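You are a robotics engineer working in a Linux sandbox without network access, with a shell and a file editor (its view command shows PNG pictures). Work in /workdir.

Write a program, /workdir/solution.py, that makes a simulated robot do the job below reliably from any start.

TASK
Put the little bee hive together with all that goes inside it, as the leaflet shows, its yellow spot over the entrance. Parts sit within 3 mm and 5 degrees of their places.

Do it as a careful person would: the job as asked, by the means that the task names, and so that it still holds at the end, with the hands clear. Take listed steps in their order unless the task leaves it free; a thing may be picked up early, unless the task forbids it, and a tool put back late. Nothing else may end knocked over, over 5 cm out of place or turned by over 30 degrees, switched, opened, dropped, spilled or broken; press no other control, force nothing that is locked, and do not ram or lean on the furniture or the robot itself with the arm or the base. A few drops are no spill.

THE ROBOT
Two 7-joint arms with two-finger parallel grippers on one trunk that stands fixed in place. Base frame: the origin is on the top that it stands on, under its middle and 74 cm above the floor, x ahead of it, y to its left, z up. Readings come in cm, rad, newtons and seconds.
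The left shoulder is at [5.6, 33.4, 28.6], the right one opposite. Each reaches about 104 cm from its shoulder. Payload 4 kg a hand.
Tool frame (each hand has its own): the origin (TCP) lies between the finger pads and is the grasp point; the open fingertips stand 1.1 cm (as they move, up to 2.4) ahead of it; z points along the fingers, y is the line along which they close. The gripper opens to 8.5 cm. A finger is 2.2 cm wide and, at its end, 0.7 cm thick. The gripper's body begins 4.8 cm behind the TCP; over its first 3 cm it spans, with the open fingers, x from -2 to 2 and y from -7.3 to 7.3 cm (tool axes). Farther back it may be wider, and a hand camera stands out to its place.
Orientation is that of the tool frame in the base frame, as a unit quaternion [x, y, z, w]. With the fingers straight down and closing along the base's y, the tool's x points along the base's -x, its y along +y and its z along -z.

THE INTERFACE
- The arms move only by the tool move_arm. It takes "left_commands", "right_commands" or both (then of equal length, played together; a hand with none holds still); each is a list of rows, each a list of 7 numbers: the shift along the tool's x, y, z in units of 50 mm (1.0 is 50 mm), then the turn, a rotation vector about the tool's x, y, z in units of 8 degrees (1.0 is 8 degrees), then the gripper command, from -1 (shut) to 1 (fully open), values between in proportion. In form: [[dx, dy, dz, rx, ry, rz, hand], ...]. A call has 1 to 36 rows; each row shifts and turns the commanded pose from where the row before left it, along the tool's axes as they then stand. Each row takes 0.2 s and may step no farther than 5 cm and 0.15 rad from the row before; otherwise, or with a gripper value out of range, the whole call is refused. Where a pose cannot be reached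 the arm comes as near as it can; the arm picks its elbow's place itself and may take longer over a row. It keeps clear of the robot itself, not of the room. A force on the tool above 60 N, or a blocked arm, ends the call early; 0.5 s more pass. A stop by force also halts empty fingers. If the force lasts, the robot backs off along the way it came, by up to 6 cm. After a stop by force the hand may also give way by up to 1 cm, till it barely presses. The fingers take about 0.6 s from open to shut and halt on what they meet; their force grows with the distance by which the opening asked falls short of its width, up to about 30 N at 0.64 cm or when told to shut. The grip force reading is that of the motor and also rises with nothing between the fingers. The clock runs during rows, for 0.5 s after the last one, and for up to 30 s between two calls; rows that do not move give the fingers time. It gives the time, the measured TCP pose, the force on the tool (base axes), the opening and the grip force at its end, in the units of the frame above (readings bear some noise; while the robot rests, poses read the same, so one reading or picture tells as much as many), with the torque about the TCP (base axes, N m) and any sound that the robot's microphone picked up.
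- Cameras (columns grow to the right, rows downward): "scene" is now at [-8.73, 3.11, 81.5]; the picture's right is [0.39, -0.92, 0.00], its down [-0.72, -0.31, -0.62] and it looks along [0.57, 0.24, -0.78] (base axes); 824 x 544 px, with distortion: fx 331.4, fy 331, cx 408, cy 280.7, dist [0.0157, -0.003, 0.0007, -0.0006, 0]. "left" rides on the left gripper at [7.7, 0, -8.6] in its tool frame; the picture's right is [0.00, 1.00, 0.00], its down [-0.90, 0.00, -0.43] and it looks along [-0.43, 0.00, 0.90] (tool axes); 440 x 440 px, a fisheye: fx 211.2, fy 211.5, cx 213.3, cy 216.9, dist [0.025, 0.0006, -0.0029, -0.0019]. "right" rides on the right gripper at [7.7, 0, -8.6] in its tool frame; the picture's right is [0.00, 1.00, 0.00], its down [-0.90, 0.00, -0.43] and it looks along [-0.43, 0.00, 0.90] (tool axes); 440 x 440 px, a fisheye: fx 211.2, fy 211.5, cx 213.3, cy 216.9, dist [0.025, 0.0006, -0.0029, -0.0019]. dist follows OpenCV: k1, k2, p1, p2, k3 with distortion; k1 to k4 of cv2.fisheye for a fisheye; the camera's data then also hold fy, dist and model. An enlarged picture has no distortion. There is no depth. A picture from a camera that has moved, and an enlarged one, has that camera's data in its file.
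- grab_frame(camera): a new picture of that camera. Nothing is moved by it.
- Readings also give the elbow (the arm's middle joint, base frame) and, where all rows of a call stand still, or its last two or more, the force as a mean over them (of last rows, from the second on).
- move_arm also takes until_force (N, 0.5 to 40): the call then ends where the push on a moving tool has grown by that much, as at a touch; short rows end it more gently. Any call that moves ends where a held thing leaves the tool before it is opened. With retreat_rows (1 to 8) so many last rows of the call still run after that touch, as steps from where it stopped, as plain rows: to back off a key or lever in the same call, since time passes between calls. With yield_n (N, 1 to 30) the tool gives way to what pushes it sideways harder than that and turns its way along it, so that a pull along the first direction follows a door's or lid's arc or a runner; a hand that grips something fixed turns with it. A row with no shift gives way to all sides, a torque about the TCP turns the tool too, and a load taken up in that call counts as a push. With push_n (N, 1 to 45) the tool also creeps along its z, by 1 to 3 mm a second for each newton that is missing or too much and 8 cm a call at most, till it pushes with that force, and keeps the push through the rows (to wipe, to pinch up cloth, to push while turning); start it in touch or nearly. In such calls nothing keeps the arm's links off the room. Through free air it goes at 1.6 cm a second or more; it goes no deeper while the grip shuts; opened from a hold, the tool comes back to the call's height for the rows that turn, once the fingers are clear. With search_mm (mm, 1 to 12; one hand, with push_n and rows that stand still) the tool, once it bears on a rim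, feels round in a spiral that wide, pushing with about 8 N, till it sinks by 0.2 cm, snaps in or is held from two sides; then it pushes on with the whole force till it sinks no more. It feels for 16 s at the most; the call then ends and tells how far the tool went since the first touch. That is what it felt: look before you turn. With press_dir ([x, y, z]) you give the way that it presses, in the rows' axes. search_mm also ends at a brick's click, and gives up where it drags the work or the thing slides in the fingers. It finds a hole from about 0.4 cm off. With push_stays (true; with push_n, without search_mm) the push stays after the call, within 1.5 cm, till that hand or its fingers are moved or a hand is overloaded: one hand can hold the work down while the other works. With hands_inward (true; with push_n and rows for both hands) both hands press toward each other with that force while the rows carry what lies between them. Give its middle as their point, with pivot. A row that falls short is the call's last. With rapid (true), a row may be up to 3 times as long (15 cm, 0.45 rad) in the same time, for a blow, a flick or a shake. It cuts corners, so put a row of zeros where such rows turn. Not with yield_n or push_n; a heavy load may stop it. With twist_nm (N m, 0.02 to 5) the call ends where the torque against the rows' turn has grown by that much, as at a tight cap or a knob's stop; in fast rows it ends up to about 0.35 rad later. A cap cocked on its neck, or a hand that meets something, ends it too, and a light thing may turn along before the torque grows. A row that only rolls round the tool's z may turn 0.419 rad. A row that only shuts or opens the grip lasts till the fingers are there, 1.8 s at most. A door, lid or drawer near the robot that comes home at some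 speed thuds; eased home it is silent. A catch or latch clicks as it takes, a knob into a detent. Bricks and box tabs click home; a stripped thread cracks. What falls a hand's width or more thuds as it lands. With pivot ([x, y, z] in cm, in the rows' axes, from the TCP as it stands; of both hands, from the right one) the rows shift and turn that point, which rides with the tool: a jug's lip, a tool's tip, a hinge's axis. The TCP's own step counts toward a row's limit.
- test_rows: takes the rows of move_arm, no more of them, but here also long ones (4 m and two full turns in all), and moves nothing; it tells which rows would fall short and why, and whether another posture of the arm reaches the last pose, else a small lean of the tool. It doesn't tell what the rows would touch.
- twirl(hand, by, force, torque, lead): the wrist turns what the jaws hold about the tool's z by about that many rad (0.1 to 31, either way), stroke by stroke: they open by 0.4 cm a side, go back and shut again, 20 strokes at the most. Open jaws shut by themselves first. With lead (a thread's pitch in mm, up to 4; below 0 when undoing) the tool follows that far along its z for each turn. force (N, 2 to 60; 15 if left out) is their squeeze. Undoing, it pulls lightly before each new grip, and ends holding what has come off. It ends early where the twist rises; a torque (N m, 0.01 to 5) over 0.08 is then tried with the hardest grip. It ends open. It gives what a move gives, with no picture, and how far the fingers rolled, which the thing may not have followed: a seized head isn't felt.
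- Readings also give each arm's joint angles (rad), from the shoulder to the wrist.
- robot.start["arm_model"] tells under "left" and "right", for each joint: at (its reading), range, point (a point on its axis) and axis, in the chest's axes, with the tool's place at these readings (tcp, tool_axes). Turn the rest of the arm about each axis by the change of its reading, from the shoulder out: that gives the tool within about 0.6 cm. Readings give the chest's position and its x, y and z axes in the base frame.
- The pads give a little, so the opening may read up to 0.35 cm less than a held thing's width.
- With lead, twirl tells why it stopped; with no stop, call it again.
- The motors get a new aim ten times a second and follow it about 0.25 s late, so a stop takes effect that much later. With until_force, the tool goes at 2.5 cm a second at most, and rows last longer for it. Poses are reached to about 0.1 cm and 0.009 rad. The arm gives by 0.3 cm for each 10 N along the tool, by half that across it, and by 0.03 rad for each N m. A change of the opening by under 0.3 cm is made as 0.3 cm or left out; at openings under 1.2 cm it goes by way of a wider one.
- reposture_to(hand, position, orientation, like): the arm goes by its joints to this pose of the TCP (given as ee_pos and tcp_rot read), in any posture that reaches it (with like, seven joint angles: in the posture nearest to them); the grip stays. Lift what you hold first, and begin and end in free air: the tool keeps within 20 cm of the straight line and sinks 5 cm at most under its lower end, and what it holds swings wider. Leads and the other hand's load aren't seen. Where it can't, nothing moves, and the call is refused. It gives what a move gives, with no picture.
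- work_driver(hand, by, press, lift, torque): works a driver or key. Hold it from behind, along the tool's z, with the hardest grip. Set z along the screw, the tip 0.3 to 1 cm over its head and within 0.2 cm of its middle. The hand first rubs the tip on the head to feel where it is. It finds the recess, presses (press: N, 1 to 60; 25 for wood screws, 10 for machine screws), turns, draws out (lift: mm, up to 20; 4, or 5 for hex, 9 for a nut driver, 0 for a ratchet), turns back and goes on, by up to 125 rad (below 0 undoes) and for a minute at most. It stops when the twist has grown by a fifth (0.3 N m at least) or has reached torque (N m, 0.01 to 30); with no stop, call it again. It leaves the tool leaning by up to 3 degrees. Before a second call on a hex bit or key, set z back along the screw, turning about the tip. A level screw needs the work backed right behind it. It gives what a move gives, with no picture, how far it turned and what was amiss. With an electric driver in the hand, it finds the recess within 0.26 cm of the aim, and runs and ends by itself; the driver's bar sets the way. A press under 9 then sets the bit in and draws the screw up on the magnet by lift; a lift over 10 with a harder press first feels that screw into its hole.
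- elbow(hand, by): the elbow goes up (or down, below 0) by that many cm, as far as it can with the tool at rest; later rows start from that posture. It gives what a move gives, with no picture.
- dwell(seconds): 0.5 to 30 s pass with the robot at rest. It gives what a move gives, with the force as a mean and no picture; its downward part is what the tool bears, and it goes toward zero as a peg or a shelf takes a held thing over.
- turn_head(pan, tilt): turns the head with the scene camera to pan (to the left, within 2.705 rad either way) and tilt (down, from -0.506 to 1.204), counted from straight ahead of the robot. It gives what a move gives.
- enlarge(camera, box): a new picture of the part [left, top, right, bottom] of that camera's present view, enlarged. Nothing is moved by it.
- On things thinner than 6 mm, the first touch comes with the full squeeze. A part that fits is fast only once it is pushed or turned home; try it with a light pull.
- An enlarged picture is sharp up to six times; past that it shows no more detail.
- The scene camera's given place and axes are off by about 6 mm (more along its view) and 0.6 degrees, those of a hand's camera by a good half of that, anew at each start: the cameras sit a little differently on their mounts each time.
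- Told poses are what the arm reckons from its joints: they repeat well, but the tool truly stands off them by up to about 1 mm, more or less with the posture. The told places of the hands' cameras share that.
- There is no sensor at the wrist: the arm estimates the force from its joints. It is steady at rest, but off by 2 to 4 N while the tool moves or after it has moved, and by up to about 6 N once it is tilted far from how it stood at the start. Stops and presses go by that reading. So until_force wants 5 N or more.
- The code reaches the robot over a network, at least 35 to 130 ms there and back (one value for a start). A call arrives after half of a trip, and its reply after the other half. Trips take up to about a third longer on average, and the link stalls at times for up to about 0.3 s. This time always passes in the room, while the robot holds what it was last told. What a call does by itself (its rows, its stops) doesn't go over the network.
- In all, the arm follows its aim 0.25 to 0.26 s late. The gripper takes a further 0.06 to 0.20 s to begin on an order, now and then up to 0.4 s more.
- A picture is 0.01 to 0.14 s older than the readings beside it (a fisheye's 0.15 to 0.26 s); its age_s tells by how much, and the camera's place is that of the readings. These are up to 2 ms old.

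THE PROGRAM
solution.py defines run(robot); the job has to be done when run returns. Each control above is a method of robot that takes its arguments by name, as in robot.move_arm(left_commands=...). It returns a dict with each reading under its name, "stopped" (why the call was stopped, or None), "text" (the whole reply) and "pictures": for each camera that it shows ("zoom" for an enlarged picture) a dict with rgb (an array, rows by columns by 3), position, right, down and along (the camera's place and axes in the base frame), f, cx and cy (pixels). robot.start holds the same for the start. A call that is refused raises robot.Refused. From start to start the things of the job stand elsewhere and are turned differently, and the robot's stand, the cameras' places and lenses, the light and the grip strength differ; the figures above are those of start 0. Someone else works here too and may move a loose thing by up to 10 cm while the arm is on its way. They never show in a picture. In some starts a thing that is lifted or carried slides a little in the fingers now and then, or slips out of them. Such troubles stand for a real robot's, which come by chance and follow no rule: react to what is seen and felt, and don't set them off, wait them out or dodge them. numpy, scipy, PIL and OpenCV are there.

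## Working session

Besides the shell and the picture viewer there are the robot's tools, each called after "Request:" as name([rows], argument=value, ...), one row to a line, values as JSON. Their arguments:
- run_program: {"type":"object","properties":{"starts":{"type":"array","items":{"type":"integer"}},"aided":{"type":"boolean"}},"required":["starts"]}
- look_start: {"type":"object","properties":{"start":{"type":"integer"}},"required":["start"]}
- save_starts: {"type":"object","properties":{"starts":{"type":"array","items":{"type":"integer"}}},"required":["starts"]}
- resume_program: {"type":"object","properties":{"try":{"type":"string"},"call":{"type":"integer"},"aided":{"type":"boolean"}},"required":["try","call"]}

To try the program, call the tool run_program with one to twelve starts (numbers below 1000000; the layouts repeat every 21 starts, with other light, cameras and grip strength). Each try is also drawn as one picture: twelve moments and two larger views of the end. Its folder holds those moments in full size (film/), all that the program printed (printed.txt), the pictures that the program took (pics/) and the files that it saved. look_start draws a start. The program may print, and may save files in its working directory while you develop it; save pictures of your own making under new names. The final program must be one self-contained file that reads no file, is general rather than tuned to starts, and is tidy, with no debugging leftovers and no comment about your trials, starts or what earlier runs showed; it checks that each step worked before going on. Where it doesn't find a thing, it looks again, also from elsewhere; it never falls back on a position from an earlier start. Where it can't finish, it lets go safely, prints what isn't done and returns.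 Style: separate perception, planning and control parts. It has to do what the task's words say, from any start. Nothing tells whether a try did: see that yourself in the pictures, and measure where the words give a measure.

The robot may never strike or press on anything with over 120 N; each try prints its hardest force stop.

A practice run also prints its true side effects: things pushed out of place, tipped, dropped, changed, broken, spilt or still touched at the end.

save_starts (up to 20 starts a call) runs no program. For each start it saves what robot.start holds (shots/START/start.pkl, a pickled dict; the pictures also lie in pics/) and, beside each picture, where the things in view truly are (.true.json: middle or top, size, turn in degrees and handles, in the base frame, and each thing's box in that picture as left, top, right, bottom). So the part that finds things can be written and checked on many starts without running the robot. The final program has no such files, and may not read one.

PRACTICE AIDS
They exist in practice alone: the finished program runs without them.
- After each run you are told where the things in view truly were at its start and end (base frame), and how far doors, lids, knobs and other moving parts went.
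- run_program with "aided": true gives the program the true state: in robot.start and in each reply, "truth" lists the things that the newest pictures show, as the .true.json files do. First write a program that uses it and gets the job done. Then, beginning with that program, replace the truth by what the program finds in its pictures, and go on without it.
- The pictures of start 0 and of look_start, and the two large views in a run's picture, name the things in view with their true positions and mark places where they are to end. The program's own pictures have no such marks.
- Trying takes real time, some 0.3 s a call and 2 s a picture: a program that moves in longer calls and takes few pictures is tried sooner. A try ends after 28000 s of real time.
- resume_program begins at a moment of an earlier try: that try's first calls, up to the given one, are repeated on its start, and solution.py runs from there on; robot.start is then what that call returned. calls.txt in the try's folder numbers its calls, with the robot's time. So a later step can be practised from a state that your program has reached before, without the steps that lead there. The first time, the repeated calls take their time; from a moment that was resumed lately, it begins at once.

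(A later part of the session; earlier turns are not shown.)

```bash
cd /workdir; ls; ls src dev; wc -l src/*; cat src/a_geometry.py src/b_kit.py
```

```text
dev
pics
runs
shots
solution.py
src
start0
dev:
col1.py
e1.py
e2.py
e3.py
e4.py
e5.py
e6.py
e7.py
e8.py
fit1.py
fit2.py
fit3.py
geo.py
kin0.py
lib0.py
lib1.py
lint.py
mk.sh
mont.py
o1.py
o2.py
p1.py
p2.py
p3.py
plan1.py
plan2.py
plan3.py
pmodel.py
snap.py
state.pkl
state_old.pkl
sub.py
tail.py

src:
a_geometry.py
b_kit.py
c_robot.py
d_view.py
e_percept.py
f_planning.py
g_control.py
h_job.py
  245 src/a_geometry.py
  127 src/b_kit.py
   77 src/c_robot.py
   60 src/d_view.py
  622 src/e_percept.py
  377 src/f_planning.py
  117 src/g_control.py
  374 src/h_job.py
 1999 total
"""Puts a little bee hive together with two arms and three cameras.

Lengths are in cm and angles in rad. A pose is a 4 x 4 matrix in the base frame.
The sections are: geometry, the kit, perception, planning, control and the job.
"""
from dataclasses import dataclass, field, replace
from functools import cached_property, lru_cache
from itertools import chain, cycle, islice, permutations, product

import cv2
import numpy as np
from scipy.spatial import ConvexHull
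from scipy.spatial.transform import Rotation

# ======================================================================== geometry

X, Y, Z = np.eye(3)


def pose(position=(0, 0, 0), turn=(0, 0, 0)):
    """The pose with this position and this rotation vector or matrix."""
    turn = np.asarray(turn, float)
    result = np.eye(4)
    result[:3, :3] = turn if turn.ndim == 2 else cv2.Rodrigues(turn)[0]
    result[:3, 3] = position
    return result


def inverse(frame):
    return pose(-frame[:3, :3].T @ frame[:3, 3], frame[:3, :3].T)


def transform(frame, points):
    return np.asarray(points) @ frame[:3, :3].T + frame[:3, 3]


def shifted(frame, shift):
    return pose(shift) @ frame


def turned(frame, turn, pivot):
    """The frame after a turn about a point."""
    return pose(pivot, turn) @ pose(-np.asarray(pivot)) @ frame


def turn_of(frame):
    return Rotation.from_matrix(frame[:3, :3]).as_rotvec()


def angle_between(one, other):
    return np.linalg.norm(turn_of(inverse(one) @ other))


def length(vectors):
    return np.linalg.norm(vectors, axis=-1)


def unit(vectors):
    return vectors / (length(vectors)[..., None] + 1e-12)


def tilt_of(frame):
    return np.arccos(np.clip(frame[2, 2], -1, 1))


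def bounds(points, margin=0.0):
    return points.min(0) - margin, points.max(0) + margin


def box_round(points, margin=0.0):
    return np.array(list(product(*np.transpose(bounds(points, margin)))))


def grid(area, step):
    """Points all over an area, as columns by rows by 2."""
    return np.stack(np.meshgrid(*(np.arange(low, high, step) for low, high in np.transpose(area)), indexing="ij"), -1)


def span(half, middle=0.0):
    return middle - half, middle + half


def steps(reach, step):
    """Evenly spaced values from -reach to reach, with 0 among them."""
    count = int(round(reach / step))
    return np.arange(-count, count + 1) * step


def box(xs, ys, zs, material):
    return np.array(list(product(xs, ys, zs)), float), material


def prism(axis, ends, section, material):
    """A convex section drawn along an axis (0, 1 or 2)."""
    return np.array([np.insert(corner, axis, end) for end in ends
                     for corner in np.asarray(section, float)]), material


def circle(radius, middle=(0, 0), corners=24):
    angles = np.arange(corners) * 2 * np.pi / corners
    return radius * np.c_[np.cos(angles), np.sin(angles)] + middle


def rounded_box(half_x, half_y, height, radius, material):
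    ways = unit(np.array([X, Y, Z, (1, 1, 1), *permutations((0, 1, np.sqrt(3)))]))
    corner = np.array([half_x, half_y, height / 2]) - radius + radius * ways
    return np.concatenate([corner * signs for signs in product((-1, 1), repeat=3)]) + Z * height / 2, material


class Shape:
    """A union of convex solids, each given by its corners and its material."""

    def __init__(self, solids):
        self.hulls = [ConvexHull(corners) for corners, _ in solids]
        self.materials = np.array([material for _, material in solids])
        planes = [hull.equations[np.unique(hull.equations.round(4) + 0.0, axis=0, return_index=True)[1]]
                  for hull in self.hulls]
        self.batches = []
        for count in sorted({len(each) for each in planes}):
            members = [k for k, each in enumerate(planes) if len(each) == count]
            self.batches.append((members, np.array([planes[k] for k in members], np.float32)))
        corners = np.concatenate([corners for corners, _ in solids])
        self.corners = corners[ConvexHull(corners).vertices]
        self.low, self.high = corners.min(0), corners.max(0)
        self.middle = (self.low + self.high) / 2
        self.radius = length(corners - self.middle).max()

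    def distances(self, points):
        """Points by solids: about how far each point lies outside each solid."""
        result = np.empty((len(points), len(self.hulls)), np.float32)
        for members, planes in self.batches:
            heights = planes[..., :3].transpose(1, 0, 2) @ points.T.astype(np.float32)
            result[:, members] = (heights + planes[..., 3].T[..., None]).max(0).T
        return result

    def solid_at(self, points):
        distances = self.distances(points)
        return np.where(distances.min(1) < 0, distances.argmin(1), -1)

    def cast(self, origin, rays, swell=0.0):
        """How far each unit ray goes before it meets the shape."""
        depth = np.full(len(rays), np.inf, np.float32)
        offset = self.middle - origin
        near = np.flatnonzero(offset @ offset - (rays @ offset) ** 2 < (self.radius + 2 * abs(swell)) ** 2)
        for _, planes in self.batches if len(near) else ():
            room = (swell - planes[..., 3] - planes[..., :3] @ origin.astype(np.float32)).T[..., None]
            rate = planes[..., :3].transpose(1, 0, 2) @ rays[near].T.astype(np.float32)
            rate[np.abs(rate) < 1e-7] = 1e-7
            reach = room / rate
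            enter, leave = np.where(rate < 0, reach, 0).max(0), np.where(rate > 0, reach, np.inf).min(0)
            depth[near] = np.minimum(depth[near], np.where(enter < leave, enter, np.inf).min(0))
        return depth

    @cached_property
    def edges(self):
        """Points along the edges: place, direction and the normals of the two faces."""
        spacing = np.clip(self.radius / 25, 0.2, 1.0)
        rows = []
        for k, hull in enumerate(self.hulls):
            normals = hull.equations[:, :3]
            for face, (corners, neighbours) in enumerate(zip(hull.simplices, hull.neighbors)):
                for opposite, other in enumerate(neighbours):
                    if other > face and normals[face] @ normals[other] < 0.9995:
                        start, end = hull.points[np.delete(corners, opposite)]
                        count = max(1, round(length(end - start) / spacing))
                        rows += [(start + (end - start) * (i + 0.5) / count, unit(end - start),
                                  normals[face], normals[other], (k, k, k)) for i in range(count)]
        place, way, one, two, owner = np.array(rows).transpose(1, 0, 2)
        owner = owner[:, 0].astype(int)
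        beside, other_side, beyond = (self.solid_at(place + 0.03 * shift)
                                      for shift in (one - two, two - one, one + two))
        alike = lambda solid: (solid >= 0) & (solid != owner) & (self.materials[solid] == self.materials[owner])
        seam = (alike(beside) & (other_side < 0) | alike(other_side) & (beside < 0)) & (beyond < 0)
        buried = (beside >= 0) & (other_side >= 0) & (beyond >= 0)
        keep = ~(seam & ((one * two).sum(1) < 0.8)) & ~buried
        return place[keep], way[keep], one[keep], two[keep]

    @cached_property
    def faces(self):
        """Points spread over the open surface: place, normal and material."""
        random = np.random.default_rng(0)
        triangles = np.concatenate([hull.points[hull.simplices] for hull in self.hulls])
        normals = np.concatenate([hull.equations[:, :3] for hull in self.hulls])
        materials = np.repeat(self.materials, [len(hull.simplices) for hull in self.hulls])
        areas = length(np.cross(triangles[:, 1] - triangles[:, 0], triangles[:, 2] - triangles[:, 0]))
        chosen = random.choice(len(areas), 900, p=areas / areas.sum())
        place = np.einsum("nk,nkd->nd", random.dirichlet((1, 1, 1), len(chosen)), triangles[chosen])
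        bare = self.solid_at(place + 0.02 * normals[chosen]) < 0
        return place[bare], normals[chosen][bare], materials[chosen][bare]

    @cached_property
    def skin(self):
        """Points that stand for the shape in tests for room."""
        return np.concatenate([*(hull.points for hull in self.hulls), self.edges[0][::2], self.faces[0][:200]])

    @cached_property
    def lies(self):
        """The poses in which it rests on the plane z = 0, on each of its six sides; upright first."""
        planes, result = ConvexHull(self.corners).equations, []
        for down in (-Z, X, -X, Y, -Y, Z):
            plane = planes[(planes[:, :3] @ down / -(planes[:, :3] @ self.middle + planes[:, 3])).argmax()]
            result.append(pose(-Z * plane[3], Rotation.align_vectors([-Z], [plane[:3]])[0].as_matrix()))
        return result

    def in_sight(self, eye, points):
        """Which of the shape's own points it does not hide from the eye."""
        rays = points - eye
        return self.cast(eye, unit(rays), -0.002) > length(rays) - 0.06

    def edges_in_sight(self, eye, among=slice(None)):
        """Creases that face the eye and the outlines of round faces."""
        place, _, one, two = (each[among] for each in self.edges)
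        first, second = ((eye - place) * one).sum(1) > 0, ((eye - place) * two).sum(1) > 0
        shown = np.where((one * two).sum(1) < 0.8, first | second, first != second)
        shown[shown] = self.in_sight(eye, place[shown])
        return shown

    def faces_in_sight(self, eye, among=slice(None)):
        place, normal, _ = (each[among] for each in self.faces)
        shown = (unit(eye - place) * normal).sum(1) > 0.15
        shown[shown] = self.in_sight(eye, place[shown])
        return shown


def gap(some, others, enough):
    """The least distance between two lists of (shape, pose), below 0 where they overlap; at most enough."""
    least = enough
    for one, other in product(some, others):
        if length(transform(one[1], one[0].middle) - transform(other[1], other[0].middle)) \
                > one[0].radius + other[0].radius + enough:
            continue
        for (probe, probe_pose), (shape, frame) in ((one, other), (other, one)):
            points = transform(inverse(frame) @ probe_pose, probe.skin)
            points = points[((points > shape.low - enough) & (points < shape.high + enough)).all(1)]
            if len(points):
                least = min(least, shape.distances(points).min())
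    return least


def heights(solids, spots):
    """How high the solids reach over each spot."""
    eye, flat = np.append(spots.mean((0, 1)), 2000.0), spots.reshape(-1, 2)
    rays = unit(np.c_[flat, np.zeros(len(flat))] - eye)
    depth = np.min([shape.cast(transform(inverse(frame), eye), rays @ frame[:3, :3]) for shape, frame in solids], 0)
    return np.maximum(eye[2] + depth * rays[:, 2], 0).reshape(spots.shape[:2])


# ======================================================================== the kit
# Each part has its origin under its middle; x points to the hive's front, z up.

SIDES = (-1, 1)
FRAME_SLOTS = (1.3, -1.4, -4.1, -6.8)
GROOVE, FEEDER_SLOT, ENTRANCE = 3.1, 6.0, -4.45
SMALL_HOLE, BIG_HOLE = -2.75, 5.0
BOARD_HEIGHT = 0.9
FIXTURES, ROUND = ("board", "rack"), ("cork", "plug")


def rack_solids():
    """The blocks that keep the frames upright and the plug's socket, in the board's frame."""
    cuts = [-41, *(edge for y in (-39, -34, -29, -24) for edge in span(0.8, y)), -19.3, -18.7, -17]
    outer, inner = (circle(radius, (11.5, 4), 8) for radius in (1.1, 0.8))
    return [*(box(span(0.4, x), ys, (BOARD_HEIGHT, 3.3), "wood") for x in (5.5, 11.5) for ys in zip(cuts[::2], cuts[1::2])),
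            *(prism(2, (BOARD_HEIGHT, 3.55), [outer[k - 1], outer[k], inner[k], inner[k - 1]], "wood") for k in range(8))]


def floor_solids():
    middle, rim = -1.25, (1.2, 2.6)
    cleat = np.array([(0.08, 1.2), (0.08, 2.8), (0.52, 3.53), (1.02, 3.53), (1.02, 1.2)])
    solids = [box(span(8.75), span(10.6), (0, 1.2), "cream"),
              box(span(0.6, middle - 5.8), span(9.5), rim, "cream"),
              box(span(0.6, middle + 5.8), (-9.5, ENTRANCE - 3.1), rim, "cream"),
              box(span(0.6, middle + 5.8), (ENTRANCE + 3.1, 9.5), rim, "cream"),
              prism(1, span(5), cleat * (-1, 1) + (middle - 6.4, 0), "cream"),
              prism(1, (2, 7), cleat + (middle + 6.4, 0), "cream")]
    for side in SIDES:
        solids += [box(span(5.2, middle), span(0.6, side * 8.9), rim, "cream"),
                   prism(0, span(3, middle), (cleat + (9.5, 0)) * (side, 1), "cream")]
    return solids


def block_solids():
    return [box(span(0.6), span(3), (0.77, 1.4), "red"),
            *(box(span(0.6), (side * 0.9, side * 3), (0, 0.77), "red") for side in SIDES)]


def body_solids():
    cuts = [-9.5, *(edge for y in sorted((*FRAME_SLOTS, FEEDER_SLOT)) for edge in span(0.79, y)), 9.5]
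    rail = np.array([(0.25, 0), (0.25, 9.85), (0.4, 10), (0.57, 10), (0.57, 0)])
    solids = [prism(0, (6.3, 6.41), circle(1.7, (ENTRANCE, 4.5)), "yellow")]
    for side in SIDES:
        lining = span(0.3, side * 5.5)
        solids += [box(span(5.2), span(0.6, side * 8.9), (0, 10), "blue"),
                   box(span(0.3, side * 6.1), span(9.5), (0, 10), "blue"),
                   box(lining, span(9.5), (0, 9.35), "wood")]
        solids += [prism(0, lining, [(a, 9.35), (a, 9.8), (a + 0.2 * (a > -9), 10),
                                     (b - 0.2 * (b < 9), 10), (b, 9.8), (b, 9.35)], "wood")
                   for a, b in zip(cuts[::2], cuts[1::2])]
        solids += [prism(0, span(0.2, side * 5), rail * (way, 1) + (GROOVE, 0), "wood") for way in SIDES]
    return solids


def excluder_solids():
    return [box(span(5.1), span(0.2), (10.6, 12.1), "green"),
            box(span(4.2), span(0.2), (0, 1.6), "green"),
            box(span(4.2), span(0.19), (1.6, 10.6), "grid"),
            *(box(span(0.45, side * 4.65), span(0.2), (0, 10.6), "green") for side in SIDES)]


def frame_solids():
    return [box(span(5.7), span(0.7), (8.6, 10.1), "wood"),
            box(span(4.23), span(0.69), (0, 0.6), "wood"),
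            box(span(4.23), span(0.15), (0.6, 8.6), "wax"),
            *(box((side * 4.23, side * 4.76), span(0.69), (0, 8.6), "wood") for side in SIDES)]


def feeder_solids():
    solids = [box(span(5), span(2.1), (0, 0.35), "orange")]
    for side in SIDES:
        solids += [box(span(5), span(0.15, side * 1.95), (0.35, 7.5), "orange"),
                   box(span(0.15, side * 4.85), span(1.8), (0.35, 7.5), "orange"),
                   box(span(0.35, side * 5.35), span(0.7), (6, 7.5), "orange")]
    return solids


def crown_solids():
    solids = [box(span(5.8), span(8.9), (1.2, 1.77), "wood"),
              prism(2, (1.7, 1.78), circle(0.68, (0, SMALL_HOLE)), "hole"),
              prism(2, (1.7, 1.78), circle(1.17, (0, BIG_HOLE)), "hole")]
    for side in SIDES:
        solids += [box(span(0.3, side * 6.1), span(9.5), (0, 3.7), "wood"),
                   box(span(5.8), span(0.3, side * 9.2), (0, 3.7), "wood")]
    return solids


def cork_solids():
    return [prism(2, (0, 0.7), circle(1.13), "wood"), prism(2, (0.7, 2.1), circle(1.6), "wood")]


def plug_solids():
    cell = [(*corner, z) for radius, z in ((0.2, 0), (0.45, 0.6), (0.45, 1.75)) for corner in circle(radius, corners=16)]
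    return [(np.array(cell), "cell"), prism(2, (1.75, 2.5), circle(0.6), "yellow"), prism(2, (2.5, 3.8), circle(1.1), "yellow")]


def roof_solids():
    solids = [box(span(7.19), span(10.28), (4.57, 5.17), "tin"), box(span(0.88), span(5.9), (5.17, 7.2), "cream"),
              box(span(6.6), span(9.7), (4.5, 4.57), "cream")]
    for side in SIDES:
        solids += [box((side * 6.6, side * 7.19), span(10.28), (0, 4.57), "cream"),
                   box(span(6.6), (side * 9.7, side * 10.28), (0, 4.57), "cream")]
    return solids


SHAPES = {
    "board": Shape([box(span(16), span(43), (0, BOARD_HEIGHT), "slate")]),
    "rack": Shape(rack_solids()),
    "floor": Shape(floor_solids()),
    "block": Shape(block_solids()),
    "body": Shape(body_solids()),
    "excluder": Shape(excluder_solids()),
    "frame": Shape(frame_solids()),
    "feeder": Shape(feeder_solids()),
    "fondant": Shape([rounded_box(4.45, 1.6, 6.8, 0.3, "white")]),
    "crown": Shape(crown_solids()),
    "cork": Shape(cork_solids()),
    "plug": Shape(plug_solids()),
    "roof": Shape(roof_solids()),
}

# The table, and the room on the robot's side of the board in which the leaflet stands; in the board's frame.
KEEP_OUT = Shape([box(span(45), span(70), (-3, 0), "table"),
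                  prism(1, (-24, 45), [(-15.5, 0), (-32, 27.5), (-45, 27.5), (-45, 0)], "leaflet")])
```

```bash
cd /workdir; cat src/c_robot.py src/d_view.py
```

```text
# ======================================================================== the robot's build

HANDS = {"left": 1, "right": -1}
UPPER_ARM, FOREARM, WRIST_TO_TCP, ARM_RADIUS = 42.1, 31.4, 31.0, 5.5
FULL_OPENING = 8.5
FACING = pose(turn=np.diag([1.0, -1.0, -1.0]))  # fingers down, the hand's camera on the far side
CAMERA_POD = Shape([box((3, 10.3), span(2.6), (-13.5, -8.0), "robot")])


def other_hand(hand):
    return "right" if hand == "left" else "left"


def shoulder(hand):
    return np.array([6.0, 33.2 * HANDS[hand], 28.6])


def fingertip(opening):
    """How far the fingertips stand ahead of the TCP."""
    return np.sqrt(5.67 ** 2 - (opening / 2 - 0.55) ** 2) - 3.2


@lru_cache(maxsize=None)
def gripper(opening):
    half, tip = opening / 2, fingertip(opening)
    links = np.array([(half + 0.1, tip - 3.5), (half + 2.5, tip - 3.5), (max(half + 3.2, 6.8), -6.0),
                      (6.8, -9.5), (0, -9.5), (max(half - 2.2, 0), -4.6)])
    solids = [box(span(2.6), span(4.3), (-9, -4.8), "robot"),
              prism(2, (-WRIST_TO_TCP, -8.3), circle(4.6, corners=12), "robot"),
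              prism(2, span(6, -WRIST_TO_TCP), circle(6.5, corners=12), "robot")]
    for side in SIDES:
        solids += [box(span(1.1), span(0.35, side * (half + 0.35)), (tip - 3.75, tip), "robot"),
                   box(span(0.75), span(0.71, side * (half + 0.71)), (tip - 3.75, tip - 0.65), "robot"),
                   prism(0, span(2), links * (side, 1), "robot")]
    return Shape(solids)


def hand_solids(tool, opening, with_pod=True):
    return [(gripper(round(float(opening), 1)), tool)] + [(CAMERA_POD, tool)] * with_pod


def wrist_of(tool):
    return transform(tool, -WRIST_TO_TCP * Z)


def lean_and_roll(tool):
    """Splits an orientation into a lean of the fingers from straight down and a roll from FACING."""
    axis = np.cross(-Z, tool[:3, 2])
    lean = unit(axis) * np.arctan2(length(axis), -tool[2, 2])
    upright = pose(turn=-lean) @ tool
    return np.append(lean, np.arctan2(upright[1, 0], upright[0, 0]))


def tool_pose(position, angles):
    """The inverse of lean_and_roll."""
    return pose(position, angles[:3]) @ pose(turn=Z * angles[3]) @ FACING


def between(start, end, share):
    """A pose on the way from one to another; the wrist never rolls through its stop."""
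    mix = lambda one, other: one + (other - one) * share
    return tool_pose(mix(start[:3, 3], end[:3, 3]), mix(lean_and_roll(start), lean_and_roll(end)))


def within_reach(hand, tool):
    """Whether the arm gets to a pose with its elbow high and the wrist's joints well within their ranges."""
    line = wrist_of(tool) - shoulder(hand)
    distance, way = length(line), unit(line)
    if not 28 < distance < UPPER_ARM + FOREARM - 1.5:
        return False
    along = (UPPER_ARM ** 2 - FOREARM ** 2 + distance ** 2) / (2 * distance)
    forearm = unit(line - way * along - unit(Z - way * way[2]) * np.sqrt(UPPER_ARM ** 2 - along ** 2))
    x, y, z = forearm @ tool[:3, :3]
    downward = unit(tool[:3, 2] - forearm * z) @ unit(forearm * forearm[2] - Z)
    return -0.39 < z < 0.95 and downward > -0.6 and max(abs(np.arctan2(y, x)), abs(lean_and_roll(tool)[3])) < 2.7


# ======================================================================== perception

class Lens:
    """Maps points in a camera's frame to pixels and back."""

    def __init__(self, picture):
        self.focal = np.array([picture["f"], picture.get("fy", picture["f"])])
        self.centre = np.array([picture["cx"], picture["cy"]])
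        self.size = np.array(picture["rgb"].shape[1::-1])
        self.fisheye = picture.get("model") == "fisheye"
        self.dist = picture.get("dist")

    def pixels(self, points):
        x, y, z, k = points[..., 0], points[..., 1], points[..., 2], self.dist
        if self.fisheye:
            radius = np.hypot(x, y) + 1e-9
            angle = np.minimum(np.arctan2(radius, z), 1.5)
            scale = angle * np.polyval([*k[::-1], 1], angle * angle) / radius
            x, y = x * scale, y * scale
        else:
            x, y = x / np.maximum(z, 1e-3), y / np.maximum(z, 1e-3)
            if k is not None:
                r2 = np.minimum(x * x + y * y, 4)
                scale = np.polyval([k[4], k[1], k[0], 1], r2)
                x, y = (x * scale + 2 * k[2] * x * y + k[3] * (r2 + 2 * x * x),
                        y * scale + k[2] * (r2 + 2 * y * y) + 2 * k[3] * x * y)
        return np.stack([x, y], -1) * self.focal + self.centre

    def rays(self, pixels):
        flat = (pixels - self.centre) / self.focal
        for _ in range(5):
            radius = np.minimum(length(flat)[..., None], 1.5) + 1e-9
            rays = np.concatenate([unit(flat) * np.sin(radius), np.cos(radius)] if self.fisheye
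                                  else [flat, np.ones_like(radius)], -1)
            flat = flat + (pixels - self.pixels(rays)) / self.focal
        return unit(rays)

    def shows(self, pixels):
        inside = ((pixels > 4) & (pixels < self.size - 5)).all(-1)
        return inside & (length(pixels - self.centre) < 1.03 * self.focal[0]) if self.fisheye else inside

    def window(self, points):
        """The box to enlarge so that it shows these points, or None if the plain picture does as well."""
        flat = points[:, :2] / np.maximum(points[:, 2:], 1e-3)
        low, high = flat.min(0), flat.max(0)
        half = self.size / 2 * max(((high - low) / self.size).max(), 1 / (6 * self.focal[0]))
        if self.size[0] / (2 * half[0]) < 1.15 * self.focal[0]:
            return None
        grid = np.stack(np.meshgrid(steps(1, 0.5), steps(1, 0.5)), -1) * half + (low + high) / 2
        pixels = self.pixels(np.dstack([grid, np.ones(grid.shape[:2])]))
        first = np.maximum([pixels[:, 0, 0].max(), pixels[0, :, 1].max()], 0)
        last = np.minimum([pixels[:, -1, 0].min(), pixels[-1, :, 1].min()], self.size)
        return [int(value) for value in (*first, *last)] if (last - first > 20).all() else None


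def camera_pose(picture):
    axes = Rotation.from_matrix(np.c_[picture["right"], picture["down"], picture["along"]])
    return pose(picture["position"], axes.as_matrix())
```

```bash
cd /workdir; sed -n 1,330p src/e_percept.py
```

```text
# For each material: the ranges of hue (degrees), saturation and brightness.
COLOURS = {
    "blue": ((175, 230), (0.14, 1), (0.1, 1)),
    "green": ((95, 170), (0.33, 1), (0.08, 1)),
    "red": ((-12, 16), (0.52, 1), (0.2, 1)),
    "orange": ((10, 40), (0.72, 1), (0.1, 1)),
    "yellow": ((38, 64), (0.5, 1), (0.3, 1)),
    "wood": ((12, 44), (0.27, 0.75), (0.15, 1)),
    "wax": ((22, 50), (0.55, 1), (0.08, 1)),
    "cell": ((18, 48), (0.42, 0.9), (0.15, 1)),
    "cream": ((-180, 180), (0, 0.33), (0.42, 1)),
    "white": ((-180, 180), (0, 0.3), (0.38, 1)),
    "tin": ((-180, 180), (0, 0.3), (0.35, 1)),
    "slate": ((-180, 180), (0, 0.25), (0.12, 0.55)),
    "hole": ((-180, 180), (0, 1), (0, 0.25)),
}
COLOURS["grid"] = COLOURS["green"]
WAYS = 8  # edge directions that are told apart


@dataclass(eq=False)
class Thing:
    kind: str
    pose: np.ndarray
    settled: bool = True  # it rests flat on something, so its height and tilt are known

    @property
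    def shape(self):
        return SHAPES[self.kind]

    @property
    def middle(self):
        return transform(self.pose, self.shape.middle)

    @property
    def corners(self):
        return transform(self.pose, self.shape.corners)


def solids_of(things):
    return [(thing.shape, thing.pose) for thing in things]


def interpolate(image, pixels):
    grid = pixels.reshape(len(pixels), -1, 2).astype(np.float32)
    values = cv2.remap(image, grid, None, cv2.INTER_LINEAR, borderMode=cv2.BORDER_REPLICATE)
    return values.reshape(pixels.shape[:-1] + image.shape[2:])


@dataclass(eq=False)
class Mount:
    """How a camera truly sits against its told place, and how far its bearer may turn off its own."""
    play: float
    error: np.ndarray = field(default_factory=lambda: np.eye(4))


class View:
    """A picture, the place that it was taken from and the robot's own parts that may be in it."""

    def __init__(self, picture, mount, solids, limbs):
        self.rgb, self.lens, self.told = picture["rgb"], Lens(picture), camera_pose(picture)
        self.mount, self.solids, self.limbs = mount, solids, limbs
        self.wobble = np.eye(4)  # how far the arm or head stood off its told pose
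        self.maps = {}

    @property
    def place(self):
        return self.told @ self.mount.error @ self.wobble

    def project(self, points):
        return self.lens.pixels(transform(inverse(self.place), points))

    def scale(self, point):
        """Pixels to a cm at a point."""
        return self.lens.focal[0] / length(point - self.place[:3, 3])

    def depth(self, rays, solids):
        """How far rays from the camera go before they meet the solids or the robot."""
        eye, depth = self.place[:3, 3], np.full(len(rays), np.inf)
        for swell, some in ((0.0, solids), (0.15, self.solids)):
            for shape, frame in some:
                depth = np.minimum(depth, shape.cast(transform(inverse(frame), eye), rays @ frame[:3, :3], swell))
        balls = self.limbs - eye
        along = rays @ balls.T
        met = (along > 0) & ((balls ** 2).sum(1) - along ** 2 < ARM_RADIUS ** 2)
        return np.minimum(depth, np.where(met, along, np.inf).min(1, initial=np.inf))

    def sees(self, points, solids):
        rays = points - self.place[:3, 3]
        shown = self.lens.shows(self.project(points))
        shown[shown] = self.depth(unit(rays[shown]), solids) > length(rays[shown]) - 0.1
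        return shown

    def edges_of(self, thing, others):
        """The places and directions of the thing's edge points that are in sight."""
        shown = thing.shape.edges_in_sight(transform(inverse(thing.pose), self.place[:3, 3]))
        places, ways = transform(thing.pose, thing.shape.edges[0][shown]), thing.shape.edges[1][shown]
        shown = self.sees(places, solids_of(other for other in others if other is not thing))
        return places[shown], ways[shown] @ thing.pose[:3, :3].T

    @cached_property
    def smooth(self):
        return cv2.GaussianBlur(np.log(self.rgb.astype(np.float32) + 25), (0, 0), 0.7)

    def colour_map(self, material):
        """How well each pixel's colour goes with a material, from 0 to 1."""
        if material not in self.maps:
            hsv = cv2.cvtColor(cv2.blur(self.rgb, (3, 3)).astype(np.float32) / 255, cv2.COLOR_RGB2HSV)
            (first, last), *ranges = COLOURS[material]
            off_hue = np.abs((hsv[..., 0] - (first + last) / 2 + 180) % 360 - 180) - (last - first) / 2
            fit = np.clip(1 - off_hue / 8, 0, 1)
            for channel, (low, high) in zip((1, 2), ranges):
                fit *= np.clip(1 - np.maximum(low - hsv[..., channel], hsv[..., channel] - high) / 0.1, 0, 1)
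            self.maps[material] = fit
        return self.maps[material]

    def edge_maps(self, slack):
        """For each direction, how strong an edge lies within some pixels of each pixel."""
        slack = int(np.clip(round(slack), 1, 16))
        if slack not in self.maps:
            across, down = (cv2.Sobel(self.smooth, cv2.CV_32F, *order) / 8 for order in ((1, 0), (0, 1)))
            disc = cv2.getStructuringElement(cv2.MORPH_ELLIPSE, (slack | 1, slack | 1))
            maps = []
            for angle in np.arange(WAYS) * np.pi / WAYS:
                step = length(down * np.cos(angle) - across * np.sin(angle))
                drift = length(across * np.cos(angle) + down * np.sin(angle))
                strength = np.maximum(step - 1.5 * drift, 0).astype(np.float32)
                strength = strength ** 2 / (strength ** 2 + 0.05 ** 2)
                maps.append(cv2.GaussianBlur(cv2.dilate(strength, disc), (0, 0), slack / 2.5))
            self.maps[slack] = np.array(maps)
        return self.maps[slack]

    def depth_map(self, solids):
        """The depth of the solids and the robot at every fourth pixel."""
        width, height = self.lens.size
        pixels = np.stack(np.meshgrid(np.arange(1.5, width + 1, 4), np.arange(1.5, height + 1, 4)), -1)
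        rays = self.lens.rays(pixels.reshape(-1, 2)) @ self.place[:3, :3].T
        return self.depth(rays, solids).reshape(pixels.shape[:2])

    def steps_across(self, places, ways, reach):
        """For each edge point: its normal in the picture, and where and how strong the steps of colour along it are."""
        pixels = self.project(places)
        along = unit(self.project(places + 0.02 * ways) - pixels)
        normals = along[:, ::-1] * (-1, 1)
        offsets = steps(int(reach) + 1, 0.5)
        line = pixels[:, None] + normals[:, None] * offsets[:, None]
        colours = sum(interpolate(self.smooth, line + along[:, None] * k) for k in (-2, 0, 2)) / 3
        slope = length(colours[:, 2:] - colours[:, :-2])
        before, here, after = slope[:, :-2], slope[:, 1:-1], slope[:, 2:]
        peak = (here > before) & (here >= after) & (here > 0.02)
        where = offsets[2:-2] + 0.25 * (before - after) / np.minimum(before - 2 * here + after, -1e-6)
        strength = np.where(peak, here / (here + 0.08), 0) ** 2
        best = np.argsort(-strength, axis=1)[:, :6]
        return normals, np.take_along_axis(where * peak, best, 1), np.take_along_axis(strength, best, 1)


# ------------------------------------------------------------------------ fitting edges

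@dataclass
class Freedom:
    """Things that move as one, and how far along and about the axes of a frame they may be off."""
    things: list
    frame: np.ndarray
    spread: tuple


def standing(things, shift=0.5, rise=1e-3):
    return Freedom(things, pose(things[0].middle), (shift, shift, rise, 1e-4, 1e-4, shift / 8))


def unbound(thing):
    return Freedom([thing], pose(thing.middle), (0.4, 0.4, 0.4, 0.05, 0.05, 0.05))


def gripped(thing, tool):
    return Freedom([thing], tool, (0.3, 0.12, 0.3, 0.015, 0.05, 0.015))


def fit(views, freedoms, scenery, blurs=(0.2, 0.1, 0.05), calibrate=False):
    """Moves the free things, and the views a little, until the things' edges lie on those in the pictures."""
    for view in views:
        view.wobble = np.eye(4)
    mounts = list(dict.fromkeys(view.mount for view in views)) if calibrate else []
    spreads = ([freedom.spread for freedom in freedoms] + [(0.05,) * 3 + (view.mount.play,) * 3 for view in views]
               + [(0.8,) * 3 + (0.012,) * 3] * len(mounts))
    slots = {id(unknown): 6 * k + np.arange(6) for k, unknown in enumerate([*freedoms, *views, *mounts])}
    firmness = 1 / np.concatenate(spreads) ** 2
    moved = np.zeros(len(firmness))
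    for blur in blurs:
        readings = []
        for view, freedom in product(views, freedoms):
            cameras = [view, view.mount] if calibrate else [view]
            for thing in freedom.things:
                places, ways = view.edges_of(thing, scenery)
                if len(places) < 6:
                    continue
                scale, pixels = view.scale(places.mean(0)), view.project(places)
                normals, where, strength = view.steps_across(places, ways, max(3, 3 * blur * scale))
                pull = np.stack([((view.project(places + 1e-3 * axis) - pixels) * normals).sum(1) * 1e3
                                 for axis in (X, Y, Z)], 1)
                rates = np.hstack([twist_rates(freedom.frame, places, pull)]
                                  + [-twist_rates(view.place, places, pull)] * len(cameras))
                readings.append((np.concatenate([slots[id(unknown)] for unknown in (freedom, *cameras)]),
                                 rates, where, strength, max(0.8, blur * scale)))
        change = solve_edges(readings, firmness, moved)
        moved += change
        motion = lambda unknown: pose(*change[slots[id(unknown)]].reshape(2, 3))
        for freedom in freedoms:
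            for thing in freedom.things:
                thing.pose = freedom.frame @ motion(freedom) @ inverse(freedom.frame) @ thing.pose
        for view in views:
            view.wobble = view.wobble @ motion(view)
        for mount in mounts:
            mount.error = mount.error @ motion(mount)


def solve_edges(readings, firmness, moved):
    """Least squares in which each edge point is drawn to the steps of colour near it."""
    change = np.zeros(len(moved))
    for _ in range(8):
        normal, right = np.diag(firmness), -firmness * (moved + change)
        for slots, rates, where, strength, width in readings:
            miss = where - (rates @ change[slots])[:, None]
            share = strength * np.exp(-0.5 * (miss / width) ** 2)
            share /= (share.sum(1, keepdims=True) + 0.1) * 5 * width ** 2
            normal[np.ix_(slots, slots)] += rates.T @ (rates * share.sum(1, keepdims=True))
            right[slots] += rates.T @ (share * miss).sum(1)
        change += np.linalg.solve(normal, right)
    return change


def twist_rates(frame, places, pull):
    """How fast edge points move in the picture with a shift and a turn in the frame's axes."""
    pull = pull @ frame[:3, :3]
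    return np.c_[pull, np.cross(transform(inverse(frame), places), pull)]


def evidence(views, thing, scenery, unseen=0.0):
    """How well the views bear out that the thing is where it is thought to be, from 0 to 1."""
    met, colours = [], []
    for view in views:
        places, ways = view.edges_of(thing, scenery)
        if len(places) < 6:
            continue
        _, where, strength = view.steps_across(places, ways, 5)
        width = max(1.0, 0.06 * view.scale(thing.middle))
        met.append((np.minimum(strength / 0.15, 1) * np.exp(-0.5 * (where / width) ** 2)).max(1))
        shown = thing.shape.faces_in_sight(transform(inverse(thing.pose), view.place[:3, 3]))
        places, materials = transform(thing.pose, thing.shape.faces[0][shown]), thing.shape.faces[2][shown]
        shown = view.sees(places, solids_of(other for other in scenery if other is not thing))
        for material in set(materials[shown]):
            colours.append(interpolate(view.colour_map(material), view.project(places[shown & (materials == material)])))
    if sum(map(len, met)) < 15 or not colours:
        return unseen
    return float(np.concatenate(met).mean() * np.sqrt(np.concatenate(colours).mean()))


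# ------------------------------------------------------------------------ searching

CELL = 0.5  # of a map of heights
SIGHT_LINES = np.array([way for way in product(range(-2, 3), repeat=3) if max(map(abs, way)) == 2], float)


@lru_cache(maxsize=None)
def sketch(kind):
    """A few edge and face points of a kind, and which of them show from each of SIGHT_LINES."""
    shape = SHAPES[kind]
    edges = np.random.default_rng(0).permutation(len(shape.edges[0]))[:220]
    faces = np.arange(110)
    eyes = shape.middle + 60 * unit(SIGHT_LINES + (0.03, 0.02, 0.01))
    return (edges, np.array([shape.edges_in_sight(eye, edges) for eye in eyes]),
            faces, np.array([shape.faces_in_sight(eye, faces) for eye in eyes]))


class Search:
    """Scores many poses of one kind of thing at once, by colour and by edges."""

    def __init__(self, views, kind, scenery):
        self.views, self.kind, self.shape = views, kind, SHAPES[kind]
        self.solids = solids_of(thing for thing in scenery if thing.kind != "board")
        self.depths = [view.depth_map(self.solids) for view in views]
        self.step = np.clip(self.shape.radius / 4, 0.7, 2.5)
        count = int(np.clip(1.3 * self.shape.radius / self.step, 3, 15)) * 4
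        self.headings = np.outer(np.arange(count) * 2 * np.pi / count, Z)

    def scores(self, poses, slack):
        """With no slack given, by colour alone."""
        if len(poses) > 3000:
            return np.concatenate([self.scores(some, slack) for some in np.array_split(poses, 2)])
        edges, edges_shown, faces, faces_shown = sketch(self.kind)
        sums, counts = np.zeros((2, len(poses))), np.zeros((2, len(poses)))
        for view, depth in zip(self.views, self.depths):
            local = (inverse(view.place) @ poses).astype(np.float32)
            turns, shifts = local[:, :3, :3], local[:, :3, 3]
            eyes = -np.einsum("kij,ki->kj", turns, shifts) - self.shape.middle
            lines = (eyes @ unit(SIGHT_LINES).T).argmax(1)

            def sample(places, shown):
                which, index = np.nonzero(shown[lines])
                points = (turns @ places.T.astype(np.float32))[which, :, index] + shifts[which]
                pixels = view.lens.pixels(points)
                cells = np.clip(pixels + 0.5, 0, view.lens.size - 1).astype(int)
                gap = depth[cells[:, 1] // 4, cells[:, 0] // 4] - length(points)
                free = view.lens.shows(pixels) & (gap > -0.3)
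                return which[free], index[free], points[free], pixels[free], cells[free], gap[free] > 0.3

            def add(row, which, values):
                sums[row] += np.bincount(which, values, len(poses))
                counts[row] += np.bincount(which, minlength=len(poses))

            which, index, _, _, cells, own = sample(self.shape.faces[0][faces], faces_shown)
            materials, material = np.unique(self.shape.faces[2][faces], return_inverse=True)
            maps = np.array([view.colour_map(name) for name in materials])
            add(0, which, own * maps[material[index], cells[:, 1], cells[:, 0]])
            if slack:
                which, index, points, pixels, cells, own = sample(self.shape.edges[0][edges], edges_shown)
                ways = (turns @ self.shape.edges[1][edges].T.astype(np.float32))[which, :, index]
                along = view.lens.pixels(points + 0.2 * ways) - pixels
                way = np.round(np.arctan2(along[:, 1], along[:, 0]) * WAYS / np.pi).astype(int) % WAYS
                maps = view.edge_maps(slack * view.scale(poses[:, :3, 3].mean(0)))
                add(1, which, own * maps[way, cells[:, 1], cells[:, 0]])
        colour, edge = sums / (counts + 8)
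        return np.sqrt(colour) * edge if slack else colour

    def likely(self, poses):
        """The poses whose colour fits nearly as well as the best one's."""
        scores = self.scores(poses, None)
        return poses[np.argsort(-scores)[:np.clip((scores > 0.7 * scores.max()).sum(), 3000, 24000)]]
```

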